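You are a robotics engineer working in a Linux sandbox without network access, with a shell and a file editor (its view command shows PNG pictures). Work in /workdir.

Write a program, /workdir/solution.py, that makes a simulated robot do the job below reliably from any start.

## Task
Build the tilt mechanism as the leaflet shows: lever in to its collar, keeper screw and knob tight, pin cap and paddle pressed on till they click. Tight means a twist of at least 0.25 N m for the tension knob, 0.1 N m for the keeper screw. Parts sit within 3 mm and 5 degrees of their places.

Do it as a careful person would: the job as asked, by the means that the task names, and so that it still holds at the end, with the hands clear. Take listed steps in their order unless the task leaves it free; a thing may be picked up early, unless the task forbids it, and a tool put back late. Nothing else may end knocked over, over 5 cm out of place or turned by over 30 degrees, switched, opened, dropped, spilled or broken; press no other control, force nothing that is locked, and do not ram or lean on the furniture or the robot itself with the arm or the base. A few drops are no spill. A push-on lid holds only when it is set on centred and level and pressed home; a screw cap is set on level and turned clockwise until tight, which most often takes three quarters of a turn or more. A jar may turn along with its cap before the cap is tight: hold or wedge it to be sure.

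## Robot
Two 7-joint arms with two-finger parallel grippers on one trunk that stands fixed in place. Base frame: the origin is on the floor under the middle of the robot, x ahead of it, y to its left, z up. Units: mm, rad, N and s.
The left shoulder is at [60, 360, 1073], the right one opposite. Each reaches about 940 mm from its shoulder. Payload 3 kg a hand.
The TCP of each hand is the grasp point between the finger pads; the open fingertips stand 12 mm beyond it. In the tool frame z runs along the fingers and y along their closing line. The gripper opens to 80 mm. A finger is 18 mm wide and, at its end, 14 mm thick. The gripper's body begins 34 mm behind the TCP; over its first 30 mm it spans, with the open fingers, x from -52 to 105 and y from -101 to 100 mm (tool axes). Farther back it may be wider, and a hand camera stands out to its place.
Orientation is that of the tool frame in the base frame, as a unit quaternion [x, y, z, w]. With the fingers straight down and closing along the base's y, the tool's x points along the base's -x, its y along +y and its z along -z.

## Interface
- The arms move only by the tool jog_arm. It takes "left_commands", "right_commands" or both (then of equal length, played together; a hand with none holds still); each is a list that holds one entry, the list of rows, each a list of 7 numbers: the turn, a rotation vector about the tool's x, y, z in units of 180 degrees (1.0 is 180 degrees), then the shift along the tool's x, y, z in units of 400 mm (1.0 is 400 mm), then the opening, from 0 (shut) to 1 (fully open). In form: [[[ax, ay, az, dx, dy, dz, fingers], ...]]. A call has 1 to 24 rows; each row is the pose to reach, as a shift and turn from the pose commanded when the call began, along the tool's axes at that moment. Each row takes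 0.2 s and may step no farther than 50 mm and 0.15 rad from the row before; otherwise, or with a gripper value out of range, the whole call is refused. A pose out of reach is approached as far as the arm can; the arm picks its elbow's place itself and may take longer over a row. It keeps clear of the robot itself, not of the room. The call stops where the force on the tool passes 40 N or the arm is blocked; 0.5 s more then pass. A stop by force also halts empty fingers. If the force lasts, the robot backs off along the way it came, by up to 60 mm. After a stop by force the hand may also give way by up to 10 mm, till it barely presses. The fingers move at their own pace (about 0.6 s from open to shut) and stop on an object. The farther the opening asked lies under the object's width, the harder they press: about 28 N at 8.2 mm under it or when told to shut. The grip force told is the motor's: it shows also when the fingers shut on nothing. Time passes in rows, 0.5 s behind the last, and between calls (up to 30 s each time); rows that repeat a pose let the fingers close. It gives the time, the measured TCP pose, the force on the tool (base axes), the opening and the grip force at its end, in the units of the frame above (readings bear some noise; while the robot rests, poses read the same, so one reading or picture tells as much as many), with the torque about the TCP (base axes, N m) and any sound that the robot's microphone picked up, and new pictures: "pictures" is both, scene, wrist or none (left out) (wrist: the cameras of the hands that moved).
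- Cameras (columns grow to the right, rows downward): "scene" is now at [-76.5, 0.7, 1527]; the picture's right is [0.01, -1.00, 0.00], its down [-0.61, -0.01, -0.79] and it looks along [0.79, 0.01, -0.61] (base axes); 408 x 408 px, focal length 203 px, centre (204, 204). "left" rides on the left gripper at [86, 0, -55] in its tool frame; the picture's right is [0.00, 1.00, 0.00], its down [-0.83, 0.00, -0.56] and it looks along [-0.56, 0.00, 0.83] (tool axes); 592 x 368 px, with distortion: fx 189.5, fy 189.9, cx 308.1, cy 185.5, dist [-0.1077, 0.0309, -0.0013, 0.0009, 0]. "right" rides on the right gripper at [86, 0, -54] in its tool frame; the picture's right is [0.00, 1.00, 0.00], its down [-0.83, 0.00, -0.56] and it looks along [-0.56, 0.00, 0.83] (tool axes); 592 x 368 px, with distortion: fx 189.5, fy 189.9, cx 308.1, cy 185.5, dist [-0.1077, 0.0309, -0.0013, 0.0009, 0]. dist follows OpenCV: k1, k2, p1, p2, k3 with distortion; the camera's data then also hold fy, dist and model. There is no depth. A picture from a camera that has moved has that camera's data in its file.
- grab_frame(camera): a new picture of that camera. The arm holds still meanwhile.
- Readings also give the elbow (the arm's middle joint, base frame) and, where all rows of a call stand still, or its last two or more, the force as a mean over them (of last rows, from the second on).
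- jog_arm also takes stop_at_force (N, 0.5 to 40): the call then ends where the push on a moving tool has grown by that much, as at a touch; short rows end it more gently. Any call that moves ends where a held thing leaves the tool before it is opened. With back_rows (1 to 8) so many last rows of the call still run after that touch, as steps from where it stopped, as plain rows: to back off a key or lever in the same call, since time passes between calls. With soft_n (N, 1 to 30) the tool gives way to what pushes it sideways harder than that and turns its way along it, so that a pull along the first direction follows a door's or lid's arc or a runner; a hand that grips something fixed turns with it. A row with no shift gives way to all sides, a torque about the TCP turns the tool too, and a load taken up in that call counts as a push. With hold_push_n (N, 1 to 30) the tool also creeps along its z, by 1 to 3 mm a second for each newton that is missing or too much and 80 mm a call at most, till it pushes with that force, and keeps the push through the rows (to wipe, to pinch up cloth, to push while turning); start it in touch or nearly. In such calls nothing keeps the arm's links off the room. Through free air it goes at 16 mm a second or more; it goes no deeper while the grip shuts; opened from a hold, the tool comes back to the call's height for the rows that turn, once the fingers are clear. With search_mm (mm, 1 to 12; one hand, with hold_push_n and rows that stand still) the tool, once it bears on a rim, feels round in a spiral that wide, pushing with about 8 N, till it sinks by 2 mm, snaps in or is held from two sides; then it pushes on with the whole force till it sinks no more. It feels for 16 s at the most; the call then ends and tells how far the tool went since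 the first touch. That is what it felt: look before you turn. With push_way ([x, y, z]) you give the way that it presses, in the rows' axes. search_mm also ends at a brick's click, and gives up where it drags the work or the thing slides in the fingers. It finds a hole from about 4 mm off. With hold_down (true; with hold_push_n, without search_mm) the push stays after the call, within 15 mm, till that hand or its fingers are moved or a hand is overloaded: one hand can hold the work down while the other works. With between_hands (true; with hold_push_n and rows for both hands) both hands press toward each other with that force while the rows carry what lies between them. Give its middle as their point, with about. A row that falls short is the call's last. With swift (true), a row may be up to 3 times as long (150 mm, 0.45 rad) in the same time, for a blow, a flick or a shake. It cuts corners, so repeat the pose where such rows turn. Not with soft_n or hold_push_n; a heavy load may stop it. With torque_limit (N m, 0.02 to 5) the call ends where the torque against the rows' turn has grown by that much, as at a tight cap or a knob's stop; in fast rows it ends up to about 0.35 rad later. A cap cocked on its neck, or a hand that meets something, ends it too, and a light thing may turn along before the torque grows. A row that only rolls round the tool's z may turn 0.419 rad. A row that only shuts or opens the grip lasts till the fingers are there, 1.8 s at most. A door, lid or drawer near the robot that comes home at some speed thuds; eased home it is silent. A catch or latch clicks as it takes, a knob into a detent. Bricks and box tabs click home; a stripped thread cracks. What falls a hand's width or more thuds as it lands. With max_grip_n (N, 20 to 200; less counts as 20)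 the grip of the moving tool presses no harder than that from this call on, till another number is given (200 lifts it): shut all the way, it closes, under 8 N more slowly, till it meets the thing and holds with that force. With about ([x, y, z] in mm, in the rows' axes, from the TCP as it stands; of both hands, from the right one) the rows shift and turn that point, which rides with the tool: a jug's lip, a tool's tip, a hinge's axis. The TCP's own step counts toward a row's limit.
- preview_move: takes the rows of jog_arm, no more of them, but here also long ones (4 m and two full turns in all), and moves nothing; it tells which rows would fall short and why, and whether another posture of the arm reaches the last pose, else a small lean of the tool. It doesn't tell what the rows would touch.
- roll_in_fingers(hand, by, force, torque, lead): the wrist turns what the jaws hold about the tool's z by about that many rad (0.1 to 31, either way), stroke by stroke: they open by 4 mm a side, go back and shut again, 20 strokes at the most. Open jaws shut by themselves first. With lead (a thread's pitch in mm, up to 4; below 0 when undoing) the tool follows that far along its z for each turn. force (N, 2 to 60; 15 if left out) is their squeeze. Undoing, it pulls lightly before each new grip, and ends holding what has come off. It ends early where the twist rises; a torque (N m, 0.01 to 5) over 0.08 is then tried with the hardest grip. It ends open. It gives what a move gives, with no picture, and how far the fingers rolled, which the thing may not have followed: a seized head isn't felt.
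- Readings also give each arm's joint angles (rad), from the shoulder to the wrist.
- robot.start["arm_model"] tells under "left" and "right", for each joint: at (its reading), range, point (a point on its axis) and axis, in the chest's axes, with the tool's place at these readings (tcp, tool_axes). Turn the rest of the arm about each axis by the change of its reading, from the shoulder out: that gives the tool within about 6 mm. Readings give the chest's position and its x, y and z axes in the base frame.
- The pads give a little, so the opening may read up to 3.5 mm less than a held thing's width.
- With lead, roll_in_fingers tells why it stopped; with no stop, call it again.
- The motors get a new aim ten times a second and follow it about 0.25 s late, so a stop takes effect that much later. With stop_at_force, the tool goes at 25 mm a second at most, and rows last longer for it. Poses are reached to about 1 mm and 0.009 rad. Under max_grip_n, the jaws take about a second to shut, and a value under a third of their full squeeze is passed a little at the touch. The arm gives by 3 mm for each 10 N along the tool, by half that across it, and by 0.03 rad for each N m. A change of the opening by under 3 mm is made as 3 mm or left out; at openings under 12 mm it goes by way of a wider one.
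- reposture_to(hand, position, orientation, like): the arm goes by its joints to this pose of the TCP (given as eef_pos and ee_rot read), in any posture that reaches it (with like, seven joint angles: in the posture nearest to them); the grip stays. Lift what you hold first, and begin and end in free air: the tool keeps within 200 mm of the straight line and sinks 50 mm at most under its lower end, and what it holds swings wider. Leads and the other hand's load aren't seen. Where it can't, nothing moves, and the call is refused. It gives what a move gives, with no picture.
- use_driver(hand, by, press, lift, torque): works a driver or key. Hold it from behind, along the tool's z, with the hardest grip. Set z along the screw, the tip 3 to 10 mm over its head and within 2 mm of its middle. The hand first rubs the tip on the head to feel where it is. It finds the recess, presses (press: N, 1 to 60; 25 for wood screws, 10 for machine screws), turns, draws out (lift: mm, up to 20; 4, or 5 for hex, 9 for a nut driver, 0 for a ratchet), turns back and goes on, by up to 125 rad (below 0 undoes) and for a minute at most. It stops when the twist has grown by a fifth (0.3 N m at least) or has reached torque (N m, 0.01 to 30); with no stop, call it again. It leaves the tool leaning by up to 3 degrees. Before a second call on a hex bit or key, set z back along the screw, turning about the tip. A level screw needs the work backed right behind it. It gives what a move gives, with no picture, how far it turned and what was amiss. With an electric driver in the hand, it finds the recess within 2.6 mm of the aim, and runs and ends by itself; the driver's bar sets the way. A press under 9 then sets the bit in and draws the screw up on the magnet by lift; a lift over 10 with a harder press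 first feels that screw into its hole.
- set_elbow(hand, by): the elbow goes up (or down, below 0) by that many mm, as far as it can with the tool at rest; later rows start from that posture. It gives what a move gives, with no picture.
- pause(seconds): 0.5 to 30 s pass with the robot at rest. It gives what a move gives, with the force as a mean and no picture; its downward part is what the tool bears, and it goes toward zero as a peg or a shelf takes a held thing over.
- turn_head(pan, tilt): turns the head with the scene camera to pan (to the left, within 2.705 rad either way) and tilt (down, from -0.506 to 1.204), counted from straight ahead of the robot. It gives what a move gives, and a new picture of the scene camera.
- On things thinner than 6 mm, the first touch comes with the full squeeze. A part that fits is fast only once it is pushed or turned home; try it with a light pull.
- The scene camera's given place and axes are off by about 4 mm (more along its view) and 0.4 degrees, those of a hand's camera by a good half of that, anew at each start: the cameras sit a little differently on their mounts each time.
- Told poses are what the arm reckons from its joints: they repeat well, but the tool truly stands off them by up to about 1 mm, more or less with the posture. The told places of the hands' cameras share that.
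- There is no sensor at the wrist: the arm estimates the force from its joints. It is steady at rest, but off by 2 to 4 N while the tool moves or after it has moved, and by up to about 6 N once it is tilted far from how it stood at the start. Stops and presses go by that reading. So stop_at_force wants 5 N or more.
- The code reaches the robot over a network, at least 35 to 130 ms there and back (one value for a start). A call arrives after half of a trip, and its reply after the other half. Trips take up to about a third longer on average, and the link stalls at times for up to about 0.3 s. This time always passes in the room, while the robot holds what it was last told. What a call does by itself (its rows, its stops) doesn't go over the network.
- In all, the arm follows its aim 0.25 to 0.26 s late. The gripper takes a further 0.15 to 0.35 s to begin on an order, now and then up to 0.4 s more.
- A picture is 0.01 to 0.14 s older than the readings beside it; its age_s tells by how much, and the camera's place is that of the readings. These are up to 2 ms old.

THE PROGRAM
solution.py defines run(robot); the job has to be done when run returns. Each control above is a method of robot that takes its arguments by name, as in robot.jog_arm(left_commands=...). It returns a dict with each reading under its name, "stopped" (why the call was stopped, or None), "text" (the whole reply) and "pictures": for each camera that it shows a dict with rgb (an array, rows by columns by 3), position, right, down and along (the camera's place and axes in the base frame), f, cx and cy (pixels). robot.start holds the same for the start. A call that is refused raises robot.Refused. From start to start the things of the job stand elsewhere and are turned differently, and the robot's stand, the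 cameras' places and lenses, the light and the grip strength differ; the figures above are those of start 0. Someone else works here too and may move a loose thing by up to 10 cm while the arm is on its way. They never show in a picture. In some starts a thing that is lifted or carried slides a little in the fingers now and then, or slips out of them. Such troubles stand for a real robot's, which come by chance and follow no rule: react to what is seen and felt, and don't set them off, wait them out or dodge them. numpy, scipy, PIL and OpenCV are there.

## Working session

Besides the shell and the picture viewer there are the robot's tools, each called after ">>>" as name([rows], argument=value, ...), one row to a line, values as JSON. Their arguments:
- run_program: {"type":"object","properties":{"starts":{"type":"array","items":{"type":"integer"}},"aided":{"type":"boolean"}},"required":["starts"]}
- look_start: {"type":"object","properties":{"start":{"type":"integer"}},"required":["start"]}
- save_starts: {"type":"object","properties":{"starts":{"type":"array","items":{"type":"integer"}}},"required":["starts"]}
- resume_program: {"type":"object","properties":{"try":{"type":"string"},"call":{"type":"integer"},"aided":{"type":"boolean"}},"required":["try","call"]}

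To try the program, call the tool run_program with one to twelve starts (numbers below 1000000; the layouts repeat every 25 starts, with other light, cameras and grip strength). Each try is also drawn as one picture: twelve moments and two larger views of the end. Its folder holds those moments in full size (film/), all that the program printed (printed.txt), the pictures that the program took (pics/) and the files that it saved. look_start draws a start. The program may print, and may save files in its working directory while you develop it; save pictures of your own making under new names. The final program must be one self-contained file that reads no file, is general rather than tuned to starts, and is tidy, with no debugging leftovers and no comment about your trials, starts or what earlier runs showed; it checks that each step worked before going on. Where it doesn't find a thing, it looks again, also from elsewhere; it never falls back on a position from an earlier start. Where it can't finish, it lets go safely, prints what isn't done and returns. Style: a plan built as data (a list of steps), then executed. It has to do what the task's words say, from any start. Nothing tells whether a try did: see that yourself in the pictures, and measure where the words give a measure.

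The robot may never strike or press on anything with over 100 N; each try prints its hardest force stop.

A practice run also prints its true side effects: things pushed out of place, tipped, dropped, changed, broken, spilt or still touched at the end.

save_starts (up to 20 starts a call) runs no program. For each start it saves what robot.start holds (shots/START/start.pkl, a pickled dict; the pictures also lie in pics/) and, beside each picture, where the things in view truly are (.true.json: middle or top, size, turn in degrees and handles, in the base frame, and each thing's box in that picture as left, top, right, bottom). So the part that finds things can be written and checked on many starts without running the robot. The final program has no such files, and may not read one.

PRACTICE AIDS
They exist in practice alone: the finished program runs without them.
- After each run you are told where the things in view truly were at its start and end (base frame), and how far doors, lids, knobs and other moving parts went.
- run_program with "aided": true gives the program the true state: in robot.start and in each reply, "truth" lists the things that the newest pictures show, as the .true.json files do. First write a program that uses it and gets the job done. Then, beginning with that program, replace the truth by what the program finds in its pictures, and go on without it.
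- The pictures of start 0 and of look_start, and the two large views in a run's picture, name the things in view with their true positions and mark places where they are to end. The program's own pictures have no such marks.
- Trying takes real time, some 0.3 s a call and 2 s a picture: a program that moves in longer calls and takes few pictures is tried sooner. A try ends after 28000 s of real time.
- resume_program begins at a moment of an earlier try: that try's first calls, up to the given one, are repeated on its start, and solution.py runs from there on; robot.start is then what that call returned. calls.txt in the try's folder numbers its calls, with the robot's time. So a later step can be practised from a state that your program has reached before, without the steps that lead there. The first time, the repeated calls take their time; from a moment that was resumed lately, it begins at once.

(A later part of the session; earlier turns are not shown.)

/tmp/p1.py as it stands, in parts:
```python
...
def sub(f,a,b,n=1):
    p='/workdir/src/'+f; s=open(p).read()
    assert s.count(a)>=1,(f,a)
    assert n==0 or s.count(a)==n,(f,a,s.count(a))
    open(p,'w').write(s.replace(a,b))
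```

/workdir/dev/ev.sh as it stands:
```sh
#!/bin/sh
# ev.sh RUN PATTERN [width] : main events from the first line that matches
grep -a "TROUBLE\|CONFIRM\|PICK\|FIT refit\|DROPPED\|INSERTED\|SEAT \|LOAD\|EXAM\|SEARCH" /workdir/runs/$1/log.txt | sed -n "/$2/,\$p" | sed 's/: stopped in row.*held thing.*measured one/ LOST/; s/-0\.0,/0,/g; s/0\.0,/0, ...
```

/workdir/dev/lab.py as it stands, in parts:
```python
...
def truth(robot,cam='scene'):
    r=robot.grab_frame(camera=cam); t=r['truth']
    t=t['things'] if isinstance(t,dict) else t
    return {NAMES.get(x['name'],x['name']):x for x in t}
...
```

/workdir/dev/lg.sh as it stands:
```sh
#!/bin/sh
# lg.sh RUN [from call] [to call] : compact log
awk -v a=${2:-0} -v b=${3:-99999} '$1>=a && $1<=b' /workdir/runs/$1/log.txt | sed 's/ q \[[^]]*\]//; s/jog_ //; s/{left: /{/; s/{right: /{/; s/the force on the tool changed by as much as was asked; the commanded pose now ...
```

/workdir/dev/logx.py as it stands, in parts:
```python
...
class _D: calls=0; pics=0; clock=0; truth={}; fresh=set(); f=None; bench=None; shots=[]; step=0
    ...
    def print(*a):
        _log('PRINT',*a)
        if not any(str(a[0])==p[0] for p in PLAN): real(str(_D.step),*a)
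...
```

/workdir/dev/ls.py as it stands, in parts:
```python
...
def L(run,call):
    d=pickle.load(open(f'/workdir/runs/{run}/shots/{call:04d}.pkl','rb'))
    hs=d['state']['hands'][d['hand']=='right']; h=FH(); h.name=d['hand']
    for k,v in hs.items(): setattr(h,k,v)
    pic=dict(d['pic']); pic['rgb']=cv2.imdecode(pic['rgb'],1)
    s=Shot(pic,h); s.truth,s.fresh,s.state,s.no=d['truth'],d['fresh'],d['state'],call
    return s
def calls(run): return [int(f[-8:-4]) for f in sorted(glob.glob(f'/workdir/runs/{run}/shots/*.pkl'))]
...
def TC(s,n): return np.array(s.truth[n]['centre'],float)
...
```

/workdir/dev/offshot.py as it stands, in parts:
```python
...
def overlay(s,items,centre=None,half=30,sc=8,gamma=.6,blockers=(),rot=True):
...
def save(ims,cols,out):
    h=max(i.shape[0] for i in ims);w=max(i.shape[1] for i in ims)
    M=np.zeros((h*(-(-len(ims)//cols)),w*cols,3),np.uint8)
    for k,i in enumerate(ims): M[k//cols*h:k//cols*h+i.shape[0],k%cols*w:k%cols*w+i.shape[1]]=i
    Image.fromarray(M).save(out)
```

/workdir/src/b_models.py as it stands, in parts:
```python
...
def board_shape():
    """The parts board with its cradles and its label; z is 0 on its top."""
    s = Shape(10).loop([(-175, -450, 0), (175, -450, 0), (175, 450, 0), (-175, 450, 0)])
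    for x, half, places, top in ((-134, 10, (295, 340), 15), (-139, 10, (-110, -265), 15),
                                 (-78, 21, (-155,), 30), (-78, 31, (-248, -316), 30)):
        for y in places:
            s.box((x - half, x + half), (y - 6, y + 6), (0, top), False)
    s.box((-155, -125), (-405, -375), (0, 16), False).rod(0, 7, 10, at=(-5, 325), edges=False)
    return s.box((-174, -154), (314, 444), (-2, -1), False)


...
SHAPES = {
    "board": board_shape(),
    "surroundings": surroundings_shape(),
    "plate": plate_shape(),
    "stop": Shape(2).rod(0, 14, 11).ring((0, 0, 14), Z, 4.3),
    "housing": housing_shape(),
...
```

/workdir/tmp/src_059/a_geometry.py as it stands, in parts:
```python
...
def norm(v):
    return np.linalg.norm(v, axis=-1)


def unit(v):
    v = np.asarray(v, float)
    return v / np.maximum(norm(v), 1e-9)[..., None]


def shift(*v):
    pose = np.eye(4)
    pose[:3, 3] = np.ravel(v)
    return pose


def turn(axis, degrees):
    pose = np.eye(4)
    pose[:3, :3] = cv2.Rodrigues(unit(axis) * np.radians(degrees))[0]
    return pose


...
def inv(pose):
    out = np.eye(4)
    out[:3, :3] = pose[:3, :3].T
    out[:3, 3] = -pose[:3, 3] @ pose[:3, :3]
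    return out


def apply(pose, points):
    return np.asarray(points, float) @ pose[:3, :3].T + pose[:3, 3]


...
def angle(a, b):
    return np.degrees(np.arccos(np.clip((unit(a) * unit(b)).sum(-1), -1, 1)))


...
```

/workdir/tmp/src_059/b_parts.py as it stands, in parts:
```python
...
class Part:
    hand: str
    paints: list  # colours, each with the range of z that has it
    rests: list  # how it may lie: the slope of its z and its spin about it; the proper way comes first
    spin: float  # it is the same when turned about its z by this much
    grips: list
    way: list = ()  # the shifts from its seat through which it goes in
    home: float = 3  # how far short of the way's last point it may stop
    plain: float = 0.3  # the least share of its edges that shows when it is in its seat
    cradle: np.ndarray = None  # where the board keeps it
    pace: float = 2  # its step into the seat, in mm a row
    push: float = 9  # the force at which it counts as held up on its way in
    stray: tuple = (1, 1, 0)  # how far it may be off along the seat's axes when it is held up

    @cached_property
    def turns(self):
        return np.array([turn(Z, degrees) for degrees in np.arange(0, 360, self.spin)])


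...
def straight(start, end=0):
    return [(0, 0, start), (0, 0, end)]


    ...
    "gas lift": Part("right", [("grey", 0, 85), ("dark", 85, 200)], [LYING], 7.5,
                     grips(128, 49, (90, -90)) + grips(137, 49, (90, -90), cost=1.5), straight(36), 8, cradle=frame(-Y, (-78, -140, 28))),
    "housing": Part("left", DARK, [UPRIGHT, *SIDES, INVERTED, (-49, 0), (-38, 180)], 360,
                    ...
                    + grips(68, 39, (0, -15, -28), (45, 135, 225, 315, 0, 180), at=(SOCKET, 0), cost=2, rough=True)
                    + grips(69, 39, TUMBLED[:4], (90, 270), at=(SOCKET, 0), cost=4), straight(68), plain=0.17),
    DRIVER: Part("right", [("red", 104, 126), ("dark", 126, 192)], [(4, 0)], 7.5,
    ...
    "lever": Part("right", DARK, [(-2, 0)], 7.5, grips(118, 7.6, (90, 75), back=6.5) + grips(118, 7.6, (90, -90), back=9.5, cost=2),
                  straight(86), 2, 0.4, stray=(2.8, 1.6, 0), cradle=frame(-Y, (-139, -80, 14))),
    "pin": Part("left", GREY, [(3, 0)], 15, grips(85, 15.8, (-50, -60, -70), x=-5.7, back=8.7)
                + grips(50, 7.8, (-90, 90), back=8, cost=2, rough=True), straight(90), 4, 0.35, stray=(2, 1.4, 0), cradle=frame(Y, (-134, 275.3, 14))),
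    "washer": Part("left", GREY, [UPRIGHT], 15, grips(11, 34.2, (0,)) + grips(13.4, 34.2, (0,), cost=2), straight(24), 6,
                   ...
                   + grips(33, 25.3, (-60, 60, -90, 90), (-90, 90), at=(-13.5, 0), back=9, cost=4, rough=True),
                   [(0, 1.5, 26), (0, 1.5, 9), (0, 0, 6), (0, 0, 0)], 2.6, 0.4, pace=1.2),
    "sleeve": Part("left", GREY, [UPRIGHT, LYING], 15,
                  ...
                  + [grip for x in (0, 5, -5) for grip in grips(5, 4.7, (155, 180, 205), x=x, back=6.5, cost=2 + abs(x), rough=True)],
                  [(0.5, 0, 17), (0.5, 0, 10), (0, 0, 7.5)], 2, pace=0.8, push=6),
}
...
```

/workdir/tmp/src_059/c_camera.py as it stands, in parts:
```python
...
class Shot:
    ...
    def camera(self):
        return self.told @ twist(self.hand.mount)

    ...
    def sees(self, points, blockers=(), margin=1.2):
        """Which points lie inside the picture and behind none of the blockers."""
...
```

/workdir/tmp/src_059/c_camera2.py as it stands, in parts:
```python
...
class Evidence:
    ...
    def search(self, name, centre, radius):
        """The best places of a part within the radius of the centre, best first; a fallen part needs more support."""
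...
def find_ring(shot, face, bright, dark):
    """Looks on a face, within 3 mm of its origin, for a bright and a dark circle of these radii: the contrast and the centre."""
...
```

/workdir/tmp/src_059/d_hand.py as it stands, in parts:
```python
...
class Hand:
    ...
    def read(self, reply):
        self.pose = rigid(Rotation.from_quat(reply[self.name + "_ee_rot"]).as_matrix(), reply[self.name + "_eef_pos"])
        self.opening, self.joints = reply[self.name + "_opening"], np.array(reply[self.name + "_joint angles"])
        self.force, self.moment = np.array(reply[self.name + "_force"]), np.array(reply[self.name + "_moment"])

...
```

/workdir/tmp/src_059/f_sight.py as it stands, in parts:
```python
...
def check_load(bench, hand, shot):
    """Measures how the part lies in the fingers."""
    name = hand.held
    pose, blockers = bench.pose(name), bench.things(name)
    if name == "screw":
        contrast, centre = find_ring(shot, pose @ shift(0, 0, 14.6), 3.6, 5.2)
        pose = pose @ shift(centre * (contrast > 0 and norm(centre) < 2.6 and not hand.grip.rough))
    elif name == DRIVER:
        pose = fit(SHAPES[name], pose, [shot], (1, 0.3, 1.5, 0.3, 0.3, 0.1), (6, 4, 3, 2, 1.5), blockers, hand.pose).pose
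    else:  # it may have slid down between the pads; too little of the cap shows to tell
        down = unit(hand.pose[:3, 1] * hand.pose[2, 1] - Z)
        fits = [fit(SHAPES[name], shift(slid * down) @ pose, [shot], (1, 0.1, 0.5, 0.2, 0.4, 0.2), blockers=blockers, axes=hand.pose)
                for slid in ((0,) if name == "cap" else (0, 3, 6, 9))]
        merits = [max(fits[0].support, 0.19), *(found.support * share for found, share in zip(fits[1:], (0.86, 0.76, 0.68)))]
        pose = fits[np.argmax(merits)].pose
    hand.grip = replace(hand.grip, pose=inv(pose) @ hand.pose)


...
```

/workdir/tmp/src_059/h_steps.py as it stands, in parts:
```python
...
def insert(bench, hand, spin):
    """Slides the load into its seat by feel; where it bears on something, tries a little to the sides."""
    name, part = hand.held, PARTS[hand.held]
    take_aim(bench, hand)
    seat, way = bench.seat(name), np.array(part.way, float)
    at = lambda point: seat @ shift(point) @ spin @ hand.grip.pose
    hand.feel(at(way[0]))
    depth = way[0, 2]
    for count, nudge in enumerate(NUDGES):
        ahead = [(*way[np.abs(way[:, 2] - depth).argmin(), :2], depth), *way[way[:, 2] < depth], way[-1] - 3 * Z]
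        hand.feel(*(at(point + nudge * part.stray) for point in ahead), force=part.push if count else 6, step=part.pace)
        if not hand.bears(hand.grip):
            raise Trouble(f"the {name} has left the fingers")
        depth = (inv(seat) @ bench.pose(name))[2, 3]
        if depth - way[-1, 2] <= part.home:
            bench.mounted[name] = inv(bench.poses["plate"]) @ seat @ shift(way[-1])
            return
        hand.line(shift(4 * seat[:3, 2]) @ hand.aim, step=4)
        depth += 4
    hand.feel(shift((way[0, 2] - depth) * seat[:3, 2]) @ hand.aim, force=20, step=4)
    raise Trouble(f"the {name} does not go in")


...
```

```bash
cd /workdir; export OMP_NUM_THREADS=1; W=120 sh dev/lg.sh 059_start81 775 803 | grep "insert>feel" | cut -c1-110; cat > /tmp/a.py <<'E'
exec(open('/workdir/dev/ls.py').read())
import re
for f in sorted(glob.glob('runs/058*/log.txt')+glob.glob('runs/059*/log.txt')+glob.glob('runs/048*/log.txt')):
    R=f.split('/')[1]; n=0
    for l in open(f,errors='ignore'):
        if 'LOOK' in l and 'insert>take_aim' in l: call=int(l.split()[0]); n=0
        if re.search(r'insert>insert\s*$',l) and 'jog' in l: n+=1
        if 'INSERTED screw' in l:
            s=L(R,call); p,k=s.truth['plate'],s.truth['keeper']
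            if R.endswith('50') and 0: print(p,k)
            yaw=p['yaw'] if 'yaw' in p else p['turn']
            T=shift(p['centre'])@turn(Z,yaw+90)
            print(R,n,np.round(apply(inv(T),np.array(k['centre'],float)),1),round((k.get('yaw',0)-yaw)%180,1),k.get('tilt'))
E
python3 /tmp/a.py
```

```text
776 1739.4 r {2,saf: 6} p [616.4,70.8,833.4] z [0.97,0.08,-0.24] F [-0.6,3.9,-4.8] op 9.5 insert>insert>feel
801 1788.9 r {1,saf: 20} p [618.9,70.5,833.6] z [0.97,0.08,-0.24] F [-0.5,2.6,-2.9] op 9.5 insert>insert>feel
048_start37 0 [-57.9 -45.8  18. ] 0.0 5
048_start38 3 [-57.1 -44.6  18. ] 0.0 4
048_start39 0 [-58.3 -46.   18. ] 1.0 4
048_start40 3 [-57.7 -43.8  18. ] 0.0 4
048_start41 0 [-57.7 -46.   18. ] 1.0 4
048_start42 12 [-58.5 -45.   18. ] 0.0 5
048_start42 1 [-57.5 -44.8  18. ] 1.0 4
048_start44 8 [-58.3 -43.8  18. ] 0.0 4
048_start52 0 [-59.7 -44.9  18. ] 0.0 4
048_start53 0 [-59.5 -45.2  18. ] 0.0 5
048_start54 0 [-57.6 -45.6  18. ] 0.0 4
048_start59 1 [-60.3 -44.1  18. ] 179.0 5
058_start50 3 [-57.3 -45.8  18. ] 1.0 4
058_start51 3 [-59.3 -46.2  18. ] 0.0 4
058_start55 3 [-58.3 -46.   18. ] 1.0 5
058_start56 11 [-59.5 -45.2  18. ] 0.0 5
058_start57 0 [-57.9 -45.8  18. ] 1.0 4
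058_start58 0 [-58.9 -45.9  18. ] 0.0 5
058_start60 0 [-58.9 -45.9  18. ] 0.0 4
058_start62 1 [-60.1 -45.1  18. ] 179.0 5
058_start63 0 [-59.1 -44.9  18. ] 0.0 5
058_start64 3 [-58.3 -43.8  18. ] 0.0 4
058_start68 3 [-58.1 -44.8  18. ] 0.0 5
059_start66 12 [-59.1 -47.1  18. ] 0.0 5
059_start69 0 [-58.1 -44.8  18. ] 0.0 4
059_start76 3 [-58.5 -45.   18. ] 0.0 4
059_start77 0 [-59.7 -44.9  18. ] 0.0 4
059_start78 0 [-58.7 -46.2  18. ] 0.0 5
059_start79 0 [-57.6 -45.6  18. ] 0.0 5
059_start80 10 [-57.3 -45.8  18. ] 0.0 5
059_start81 12 [-59.3 -44.   18. ] 0.0 5
059_start81 2 [-57.9 -45.8  18. ] 0.0 5
```

```bash
cd /workdir; for a in "059_start81 775 801" "048_start44 374 392" "059_start66 728 754" "048_start42 483 509"; do set -- $a; W=220 sh dev/lg.sh $1 $2 $3 | grep "saf: [69]" | sed 's/.* p \[\([^]]*\)\].*/\1/' | tr '\n' ' '; echo; done; export OMP_NUM_THREADS=1; cat > /tmp/a.py <<'E'
exec(open('/workdir/dev/ls.py').read())
ims=[]
for R,c in(('059_start81',775),('059_start81',834),('059_start66',728),('058_start56',415),('058_start64',446),('059_start80',771),('059_start78',674),('058_start63',392)):
    s=L(R,c); h=s.state['hands'][1]; pose=h['pose']@inv(h['grip']['pose']) if 0 else None
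    p=apply(h['pose'],(-8,0,10))
    im=overlay(s,[],p,half=26,sc=6,gamma=.6); cv2.putText(im,R[-2:],(5,20),0,.7,(255,0,0),2); ims.append(im)
save(ims,4,'/tmp/o.png')
E
python3 /tmp/a.py
```

```text
616.4,70.8,833.4 616.1,70.7,830.9 615.9,70.8,830.6 617.6,70.3,830.7 615.4,71.3,830.6 616.6,71.4,826.3 616.4,70.7,826.7 617.7,71.4,826.8 614.4,70.7,826.9 614.8,72.4,826.8 617.6,69.6,829.5 614.0,71.3,830.9 618.9,70.6,830.9 
618.0,120.5,833.5 618.0,120.2,830.2 618.1,120.3,830.1 619.2,119.5,830.2 617.4,120.1,830.3 618.3,121.3,826.4 618.0,119.2,830.2 620,121.0,830.4 616.4,118.7,830.1 616.8,121.1,824.6 
621.1,33.4,832.7 621.2,33.7,828.0 621.5,33.6,828.1 621.9,33.3,828.0 620.9,33.5,827.9 622.1,34.3,827.8 621.3,32.3,827.8 622.9,34.5,827.6 620,32.1,827.8 620.8,34.3,827.2 622.1,31.9,827.7 619.1,34.1,825.5 621.9,33.5,827.8 
621.7,15.7,833.0 621.5,15.7,827.8 622.1,15.7,827.8 622.6,15.7,827.7 621.7,15.9,827.8 622.7,16.7,827.9 622.6,14.7,827.8 623.6,16.4,829.0 620.2,15.0,828.4 621.0,16.9,830.4 623.0,13.7,830.5 620,15.3,828.5 624.0,15.0,830.6 
```

View /tmp/o.png

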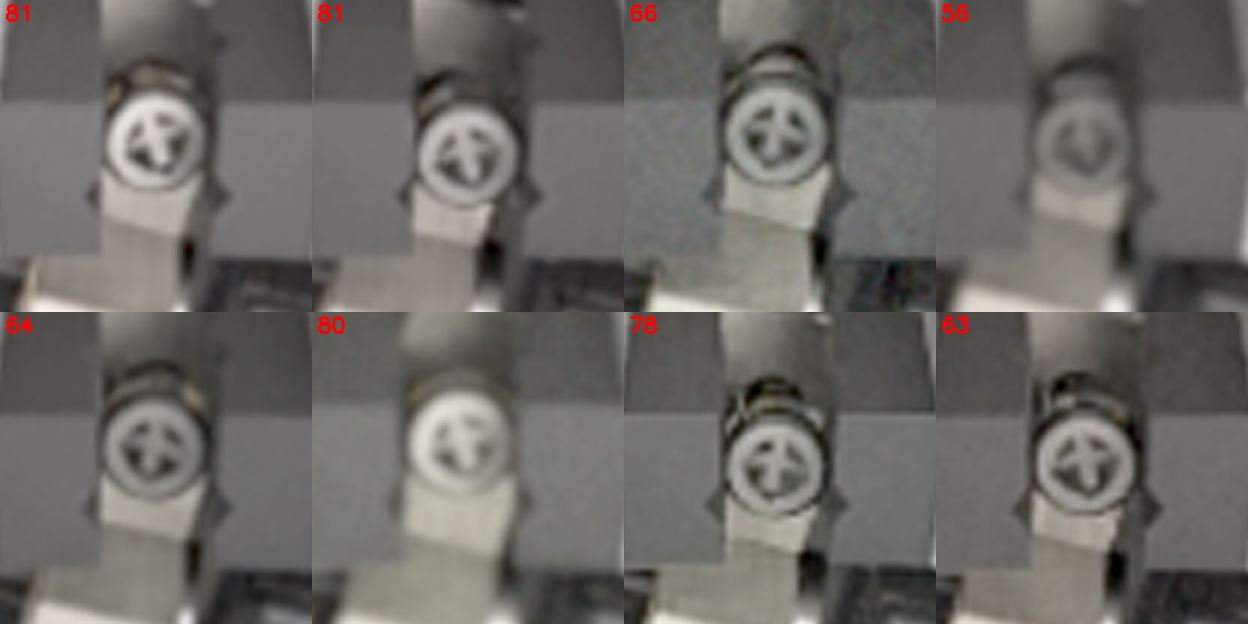

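```bash
cd /workdir; grep -a -n "INSERTED housing\|INSERTED gas" runs/059_start80/log.txt runs/058_start63/log.txt | cut -c1-150; for a in "059_start80 housing" "058_start63 gas"; do set -- $a; c=$(grep -a "INSERTED $2.* False" runs/$1/log.txt | awk '{print $1}'); W=220 sh dev/lg.sh $1 $((c-26)) $c | grep "saf: [69]" | sed 's/.* p \[\([^]]*\)\].* F \[\([^]]*\)\].*/\1|\2/' | tr '\n' ' '; echo; done; sh dev/ev.sh 059_start80 "PICK housing" 150 | head -24; sh dev/ev.sh 058_start63 "PICK gas" 150 | head -24
```

```text
runs/059_start80/log.txt:223: 146  273.0   INSERTED housing False in seat frame [1.0, 0.4, 67.3]
runs/059_start80/log.txt:299: 188  348.4   INSERTED housing True in seat frame [-0.1, -0.1, 0.2]
runs/059_start80/log.txt:1673:1068 2378.5   INSERTED gas lift True in seat frame [0.3, 0.5, -0.3]
runs/058_start63/log.txt:260: 101  208.5   INSERTED housing True in seat frame [0.5, -0.2, 0.2]
runs/058_start63/log.txt:1220: 626 1472.0   INSERTED gas lift False in seat frame [2.7, 0.2, 35.7]
runs/058_start63/log.txt:1273: 658 1535.4   INSERTED gas lift True in seat frame [1.5, -0.5, -0.3]
691.7,49.5,904.1|-2.7,-0.4,-3.1 691.8,49.6,880.0|-1.7,0.9,-0.8 692.3,49.0,879.9|-0.9,-0.2,-1.1 692.7,48.8,879.6|-1.8,-0.1,-1.0 691.6,48.9,879.9|-1.0,-1.3,-0.3 691.7,50.1,879.8|-1.2,-0.5,-1.0 691.5,48.8,880.1|-0.3,0.4,0.0 693.1,49.6,879.9|-2.0,1.1,-2.0 691.0,47.8,879.7|0.8,1.8,-1.3 691.1,50.2,880.0|0.3,-2.3,-1.8 692.4,48.8,879.9|-1.8,1.2,-1.3 690.7,49.6,879.8|2.6,-0.1,-3.3 692.9,49.2,880.1|-1.9,0.5,-0.1 
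681.7,60.7,984.3|-0.5,1.9,-5.6 682.2,60.8,974.4|0.2,2.4,-4.2 682.5,60.3,974.2|-0.4,-0.7,-2.8 682.9,60.3,974.2|0.4,-0.2,-3.8 680.9,60.7,974.2|-1.0,0,-3.8 681.8,61.5,974.2|0.1,1.4,-4.7 681.2,60,974.2|1.4,-0.4,-6.1 683.0,61.9,974.1|0.3,1.2,-4.6 679.8,59.9,974.3|-0.5,1.0,-3.2 680.7,62.2,974.3|0.6,1.7,-3.7 683.4,58.7,974.0|-0.2,1.6,-4.5 679.2,60.8,974.1|-0.1,1.4,-2.9 684.4,59.2,973.9|-1.5,1.8,-4.3 
 109 213.8 PICK housing left grip 0 w 39 lean 0 cost 1.6 to [726.5,42.7,770.0]
 112 219.5 FIT refit housing shots [112] sup 0.56 n 343 moved [0.3,-0.1,0.0] turned [0,0,-0.1] err[0.5,-1.1,0.6] dyaw 0.5 tilt 0
 120 233.1 LOAD housing moved [-0.1,-0.1,0.2] err[0.1,-0.7,0.3] dyaw 0.4 tilt 0
 146 273.0 TROUBLE the housing does not go in mount>insert>insert
 146 273.0 INSERTED housing False in seat frame [1.0,0.4,67.3]
 151 280.0 LOAD housing moved [-0.1,1.0,-0.3] err[1.2,-0.1,1.0] dyaw 1.2 tilt 2
 161 297.7 EXAM housing sup 0.52 n 660 err[0.5,-0.2,0.4] dyaw 0.6 tilt 0
 161 297.7 CONFIRM housing True err[0.5,-0.2,0.6] dyaw 0.6 tilt 0 z [0,0,1.0]
 161 297.7 PICK housing left grip 0 w 39 lean 0 cost 1.5 to [726.1,42.0,770.0]
 164 304.6 FIT refit housing shots [164] sup 0.03 n 354 moved [-0.3,-1.0,0.0] turned [0,0,-1.2] err[-38.8,-37.2,0.6] dyaw -1.6 tilt 0
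 164 304.6 TROUBLE the housing is no longer where it was mount>bring>fetch>pick>pick>pick
 171 315.1 EXAM housing sup 0.04 n 670 err[-40,-36.7,0.7] dyaw 0.9 tilt 0
 171 315.1 SEARCH housing 0.56 err[0.9,-0.6,0.3] dyaw 0.4 tilt 0 | 0.32 err[-65.6,-0.1,0.4] dyaw -179.3 tilt 0 | 0.16 err[52.1,1.1,0.6] dyaw 2.6 tilt 
 173 320.7 EXAM housing sup 0.57 n 1040 err[1.0,-0.6,0.2] dyaw 0.5 tilt 0
 173 320.7 EXAM housing sup 0.31 n 1125 err[-65.6,-0.1,0.2] dyaw -179.5 tilt 0
 173 320.7 CONFIRM housing True err[1.0,-0.6,0.6] dyaw 0.5 tilt 0 z [0,0,1.0]
 173 320.7 PICK housing left grip 0 w 39 lean 0 cost 1.1 to [726.2,42.1,770.0]
 176 323.6 FIT refit housing shots [176] sup 0.57 n 343 moved [0.3,-0.6,0.0] turned [0,0,-0.2] err[1.3,-1.2,0.6] dyaw 0.2 tilt 0
 183 336.5 LOAD housing moved [-0.1,0.1,0.3] err[0.6,-0.4,-0.2] dyaw 0.4 tilt 0
 188 348.4 INSERTED housing True in seat frame [-0.1,-0.1,0.2]
 194 358.9 SEAT housing True true-in-plate [15.1,0.9,59.0] want [14.7,0,59.6]
 199 366.2 EXAM pin sup 0.53 n 214 err[0.1,-1.2,0.6] tilt 90
 199 366.2 CONFIRM pin True err[0.1,-1.2,0.6] tilt 90 z [0.01,1.0,-0.0]
 199 366.2 PICK pin left grip 2 w 16 lean 20 cost 3.3 to [708.7,-0.2,792.0]
 587 1410.5 PICK gas lift right grip 0 w 49 lean 0 cost 0.8 to [682.0,60.4,821.0]
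 591 1415.7 FIT refit gas lift shots [591] sup 0.45 n 56 moved [-0.3,0.4,0.0] turned [0,0,-0.2] err[-0.6,1.2,-0.5] tilt 90
 600 1434.0 LOAD gas lift moved [0.3,-0.2,0.6] err[0.1,0.3,-1.7] tilt 1
 626 1472.0 TROUBLE the gas lift does not go in mount>insert>insert
 626 1472.0 INSERTED gas lift False in seat frame [2.7,0.2,35.7]
 632 1485.0 LOAD gas lift moved [0,0,-0.0] err[-0.2,1.8,-1.7] tilt 92
 643 1505.1 EXAM gas lift sup 0.58 n 160 err[-0.1,1.1,-0.7] tilt 90
 643 1505.1 CONFIRM gas lift True err[-0.1,1.1,-0.7] tilt 90 z [0.02,-1.0,-0.01]
 643 1505.1 PICK gas lift right grip 0 w 49 lean 0 cost 1.0 to [682.9,59.3,821.0]
 647 1510.3 FIT refit gas lift shots [647] sup 0.34 n 56 moved [0.1,0.5,0.0] turned [0,0,-0.5] err[0,1.5,-0.7] tilt 90
 656 1529.3 LOAD gas lift moved [0.4,-0.2,0.4] err[-0.5,0,-1.1] tilt 1
 658 1535.4 INSERTED gas lift True in seat frame [1.5,-0.5,-0.3]
 666 1552.2 SEAT gas lift True true-in-plate [-19.4,0.6,172.0] want [-20.7,0,172.0]
```

```bash
cd /workdir; cat > /tmp/e.py <<'E'
exec(open('/tmp/p1.py').read())
sub('b_models.py','(-139, 10, (-110, -265), 15)','(-139, 10, (-110, -270), 15)')
sub('b_parts.py','''    stray: tuple = (1, 1, 0)  # how far it may be off along the seat's axes when it is held up
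''','''    stray: tuple = (X, Y)  # the ways in which it may be off when it is held up, the likelier one first
    give: float = 0  # how much farther short it may stop after each try to the side
''')
sub('b_parts.py','stray=(2.8, 1.6, 0)','stray=(2.8 * X, 1.6 * Y)')
sub('b_parts.py','stray=(2, 1.4, 0)','stray=(2 * X, 1.4 * Y)')
sub('b_parts.py','straight(36), 8, cradle','straight(36), 8, stray=(2 * X, 2 * Y), cradle')
sub('b_parts.py','straight(68), plain=0.17)','straight(68), plain=0.17, stray=(1.3 * Y, 0.6 * Y))')
sub('b_parts.py','2.6, 0.4, pace=1.2)','2.6, 0.4, pace=1.2, stray=(1.5 * Y, 0.8 * X))')
sub('b_parts.py','[(0.5, 0, 17), (0.5, 0, 10), (0, 0, 7.5)], 2, pace=0.8, push=6)','[(0.3, 0, 17), (0.3, 0, 10), (0, 0, 7)], 1, pace=0.8, push=6, stray=(0.8 * Y, 0.8 * X), give=0.2)')
sub('h_steps.py','at(point + nudge * part.stray)','at(point + nudge[:2] @ part.stray)')
sub('h_steps.py','if depth - way[-1, 2] <= part.home:','if depth - way[-1, 2] <= part.home + count * part.give:')
sub('f_sight.py','''    if name == "screw":
        contrast, centre = find_ring(shot, pose @ shift(0, 0, 14.6), 3.6, 5.2)
        pose = pose @ shift(centre * (contrast > 0 and norm(centre) < 2.6 and not hand.grip.rough))
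''','''    if name == "screw":  # the lower it hangs, the nearer to the camera its head shows
        contrast, centre = find_ring(shot, pose @ shift(0, 0, 14.6), 3.6, 5.2)
        nearer = centre @ unit(apply(inv(pose), shot.camera[:3, 3]) * (1, 1, 0))
        pose = pose @ shift(0, 0, -np.clip(nearer, 0, 2.5) * (contrast > 0 and not hand.grip.rough))
''')
E
python3 /tmp/e.py; grep -n "screw" src/h_steps.py | grep -n "mounted\|way" ; sh dev/ev.sh 059_start75 "DROPPED keeper" 200 | grep -v "SEARCH keeper 0.[01]" | head -40
```

```text
30:388:            bench.mounted["screw"], bench.screw_tight = SEATS["screw"], True
41:475:        if name in bench.mounted and not bench.screw_tight:
 555 1211.6 DROPPED keeper [680.5,-331.7,887.8]
 555 1211.6 TROUBLE DROP keeper mount>bring>fetch>pick
 564 1226.7 EXAM keeper sup 0.00 n 79 err[-41.4,170.9,10.1] dyaw 62.4 tilt 90
 564 1226.7 CONFIRM keeper False z 
 572 1239.9 SEARCH keeper 0.26 err[-158.6,142.1,-7.8] dyaw 147.8 tilt 90 | 0.04 err[-72.3,208.6,-9.4] dyaw -46.8 tilt 90 | 0.03 err[-83.1,238.6,-9.4] dyaw 133.0 tilt 90
 577 1247.5 EXAM keeper sup 0.23 n 466 err[-161.7,141.8,-6.6] dyaw 148.0 tilt 90
 577 1247.5 SEARCH keeper 0.25 err[-161.9,106.1,-7.1] dyaw -32.9 tilt 90 | 0.24 err[-161.7,131.9,-6.8] dyaw 147.7 tilt 90 | 0.18 err[-161.4,172.7,-8.8] dyaw 143.8 tilt 90
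 579 1257.8 EXAM keeper sup 0.20 n 620 err[-161.8,107.0,-7.3] dyaw -32.4 tilt 90
 579 1257.8 EXAM keeper sup 0.18 n 603 err[-161.6,133.5,-7.3] dyaw 147.7 tilt 90
 579 1257.8 EXAM keeper sup 0.20 n 620 err[-161.8,107.0,-7.3] dyaw -32.4 tilt 90
 579 1257.8 CONFIRM keeper False z 
 583 1268.8 SEARCH keeper 0.27 err[-37.1,27.4,3.5] dyaw -31.0 tilt 90 | 0.15 err[-11.3,-2.9,-5.8] dyaw -166.5 tilt 90 | 0.00 err[-190.9,26.9,-5.8] dyaw 128.6 tilt 90
 588 1276.9 EXAM keeper sup 0.07 n 459 err[-37.7,29.6,5.4] dyaw -39.0 tilt 90
 588 1276.9 SEARCH keeper 0.25 err[-21.4,36.5,-16.2] dyaw 58.2 tilt 90 | 0.22 err[-54.5,36.3,-16.0] dyaw -121.8 tilt 90 | 0.05 err[4.1,9.8,-18.4] dyaw 90.8 tilt 90
 590 1286.6 EXAM keeper sup 0.19 n 680 err[-21.3,36.6,-17.4] dyaw 58.5 tilt 90
 590 1286.6 EXAM keeper sup 0.18 n 638 err[-53.5,36.4,-17.3] dyaw -122.1 tilt 90
 590 1286.6 EXAM keeper sup 0.19 n 680 err[-21.3,36.6,-17.4] dyaw 58.5 tilt 90
 590 1286.6 CONFIRM keeper False z 
 598 1306.3 SEARCH keeper 0.26 err[114.0,39.2,-4.4] dyaw 57.5 tilt 90 | 0.24 err[88.7,39.4,-3.1] dyaw -122.8 tilt 90 | 0.18 err[133.1,40.6,-22.8] dyaw 58.6 tilt 90
 603 1313.9 EXAM keeper sup 0.13 n 456 err[116.2,41.2,-6.8] dyaw 57.3 tilt 90
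 605 1324.5 EXAM keeper sup 0.14 n 691 err[142.9,37.6,-13.9] dyaw -121.2 tilt 90
 605 1324.5 EXAM keeper sup 0.15 n 605 err[88.3,30.5,-0.7] dyaw 58.2 tilt 90
 605 1324.5 EXAM keeper sup 0.15 n 605 err[83.8,30.4,-0.7] dyaw 58.2 tilt 90
 605 1324.5 CONFIRM keeper False z 
 609 1334.4 EXAM keeper sup 0.21 n 448 err[89.9,36.0,-0.2] dyaw -121.9 tilt 90
 609 1334.4 SEARCH keeper 0.24 err[64.7,36.2,-10.0] dyaw 58.3 tilt 90 | 0.15 err[39.9,36.0,-9.3] dyaw -122.4 tilt 90 | 0.02 err[100.7,63.1,-5.3] dyaw 148.1 tilt 90
 611 1343.0 EXAM keeper sup 0.15 n 702 err[64.4,36.3,-16.5] dyaw 58.4 tilt 90
 611 1343.0 EXAM keeper sup 0.10 n 715 err[40.8,36.0,-8.1] dyaw -122.4 tilt 90
 611 1343.0 EXAM keeper sup 0.15 n 702 err[64.4,36.3,-16.5] dyaw 58.4 tilt 90
 611 1343.0 CONFIRM keeper False z 
 623 1371.0 SEARCH keeper 0.26 err[-152.1,705.5,5.3] dyaw -30.8 tilt 90 | 0.14 err[-151.3,684.5,2.9] dyaw -32.0 tilt 90 | 0.11 err[-153.6,704.9,-20.2] dyaw -121.6 tilt 90
 629 1384.5 EXAM keeper sup 0.04 n 452 err[-149.7,702.5,4.4] dyaw -32.1 tilt 90
 631 1394.8 EXAM keeper sup 0.12 n 635 err[-172.6,674.6,30.8] dyaw 152.9 tilt 90
 631 1394.8 EXAM keeper sup 0.11 n 671 err[-161.5,696.8,-10.1] dyaw 147.6 tilt 90
 631 1394.8 EXAM keeper sup 0.10 n 644 err[-174.1,667.2,36.3] dyaw -39.3 tilt 90
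 631 1394.8 CONFIRM keeper False z 
 654 1451.8 SEARCH keeper 0.31 err[136.9,957.5,4.2] dyaw 55.9 tilt 90 | 0.23 err[97.6,958.0,6.9] dyaw 149.3 tilt 90 | 0.15 err[153.9,954.6,-10.1] dyaw 54.7 tilt 90
 658 1458.3 EXAM keeper sup 0.21 n 441 err[136.4,954.5,7.1] dyaw 57.0 tilt 90
 658 1458.3 SEARCH keeper 0.21 err[100.4,954.4,8.5] dyaw 144.6 tilt 90 | 0.09 err[114.7,972.4,-0.1] dyaw 148.1 tilt 90 | 0.04 err[142.9,966.0,-12.1] dyaw 60.3 tilt 90
 660 1466.4 EXAM keeper sup 0.17 n 654 err[105.3,955.4,19.7] dyaw 57.0 tilt 90
```

```bash
cd /workdir; export OMP_NUM_THREADS=1; cat > /tmp/a.py <<'E'
exec(open('/workdir/dev/ls.py').read())
ims=[]
for R,name,lo in(('059_start75','keeper',None),('059_start81','paddle',None)):
    cs=calls(R); last=L(R,cs[-1]); p=TC(last,name); print(last.truth[name],last.state['poses']['board'][:3,3])
    got=[]
    for c in cs[::-1][:70]:
        s=L(R,c)
        if norm(TC(s,name)-p)<3 and norm(s.camera[:3,3]-p)<260 and s.sees(p[None],[]).all() and all(angle(s.camera[:3,2],g.camera[:3,2])>20 for g in got): got.append(s)
    for s in (got*4)[:4]:
        P=s.state['poses']
        im=overlay(s,[(SHAPES[n],P[n]) for n in (name,'gas lift') if n in P],p,half=50 if name=='keeper' else 100,sc=3.2 if name=='keeper' else 1.6,gamma=.6); cv2.putText(im,str(s.no),(5,20),0,.7,(255,0,0),2); ims.append(im)
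save(ims,4,'/tmp/o.png')
E
python3 /tmp/a.py
```

```text
{'name': 'lever keeper', 'centre': [738.0, -494.0, 766.0], 'size': [15.0, 52.0, 40.0], 'yaw': 32.0, 'tilt': 90, 'foot_top_z': [740.0, 792.0]} [760.    0.2 749. ]
{'name': 'height paddle', 'centre': [745.0, -216.0, 757.0], 'size': [16.0, 44.0, 78.0], 'yaw': 115.0, 'tilt': 90, 'foot_top_z': [749.0, 765.0]} [760.   51.3 749. ]
```

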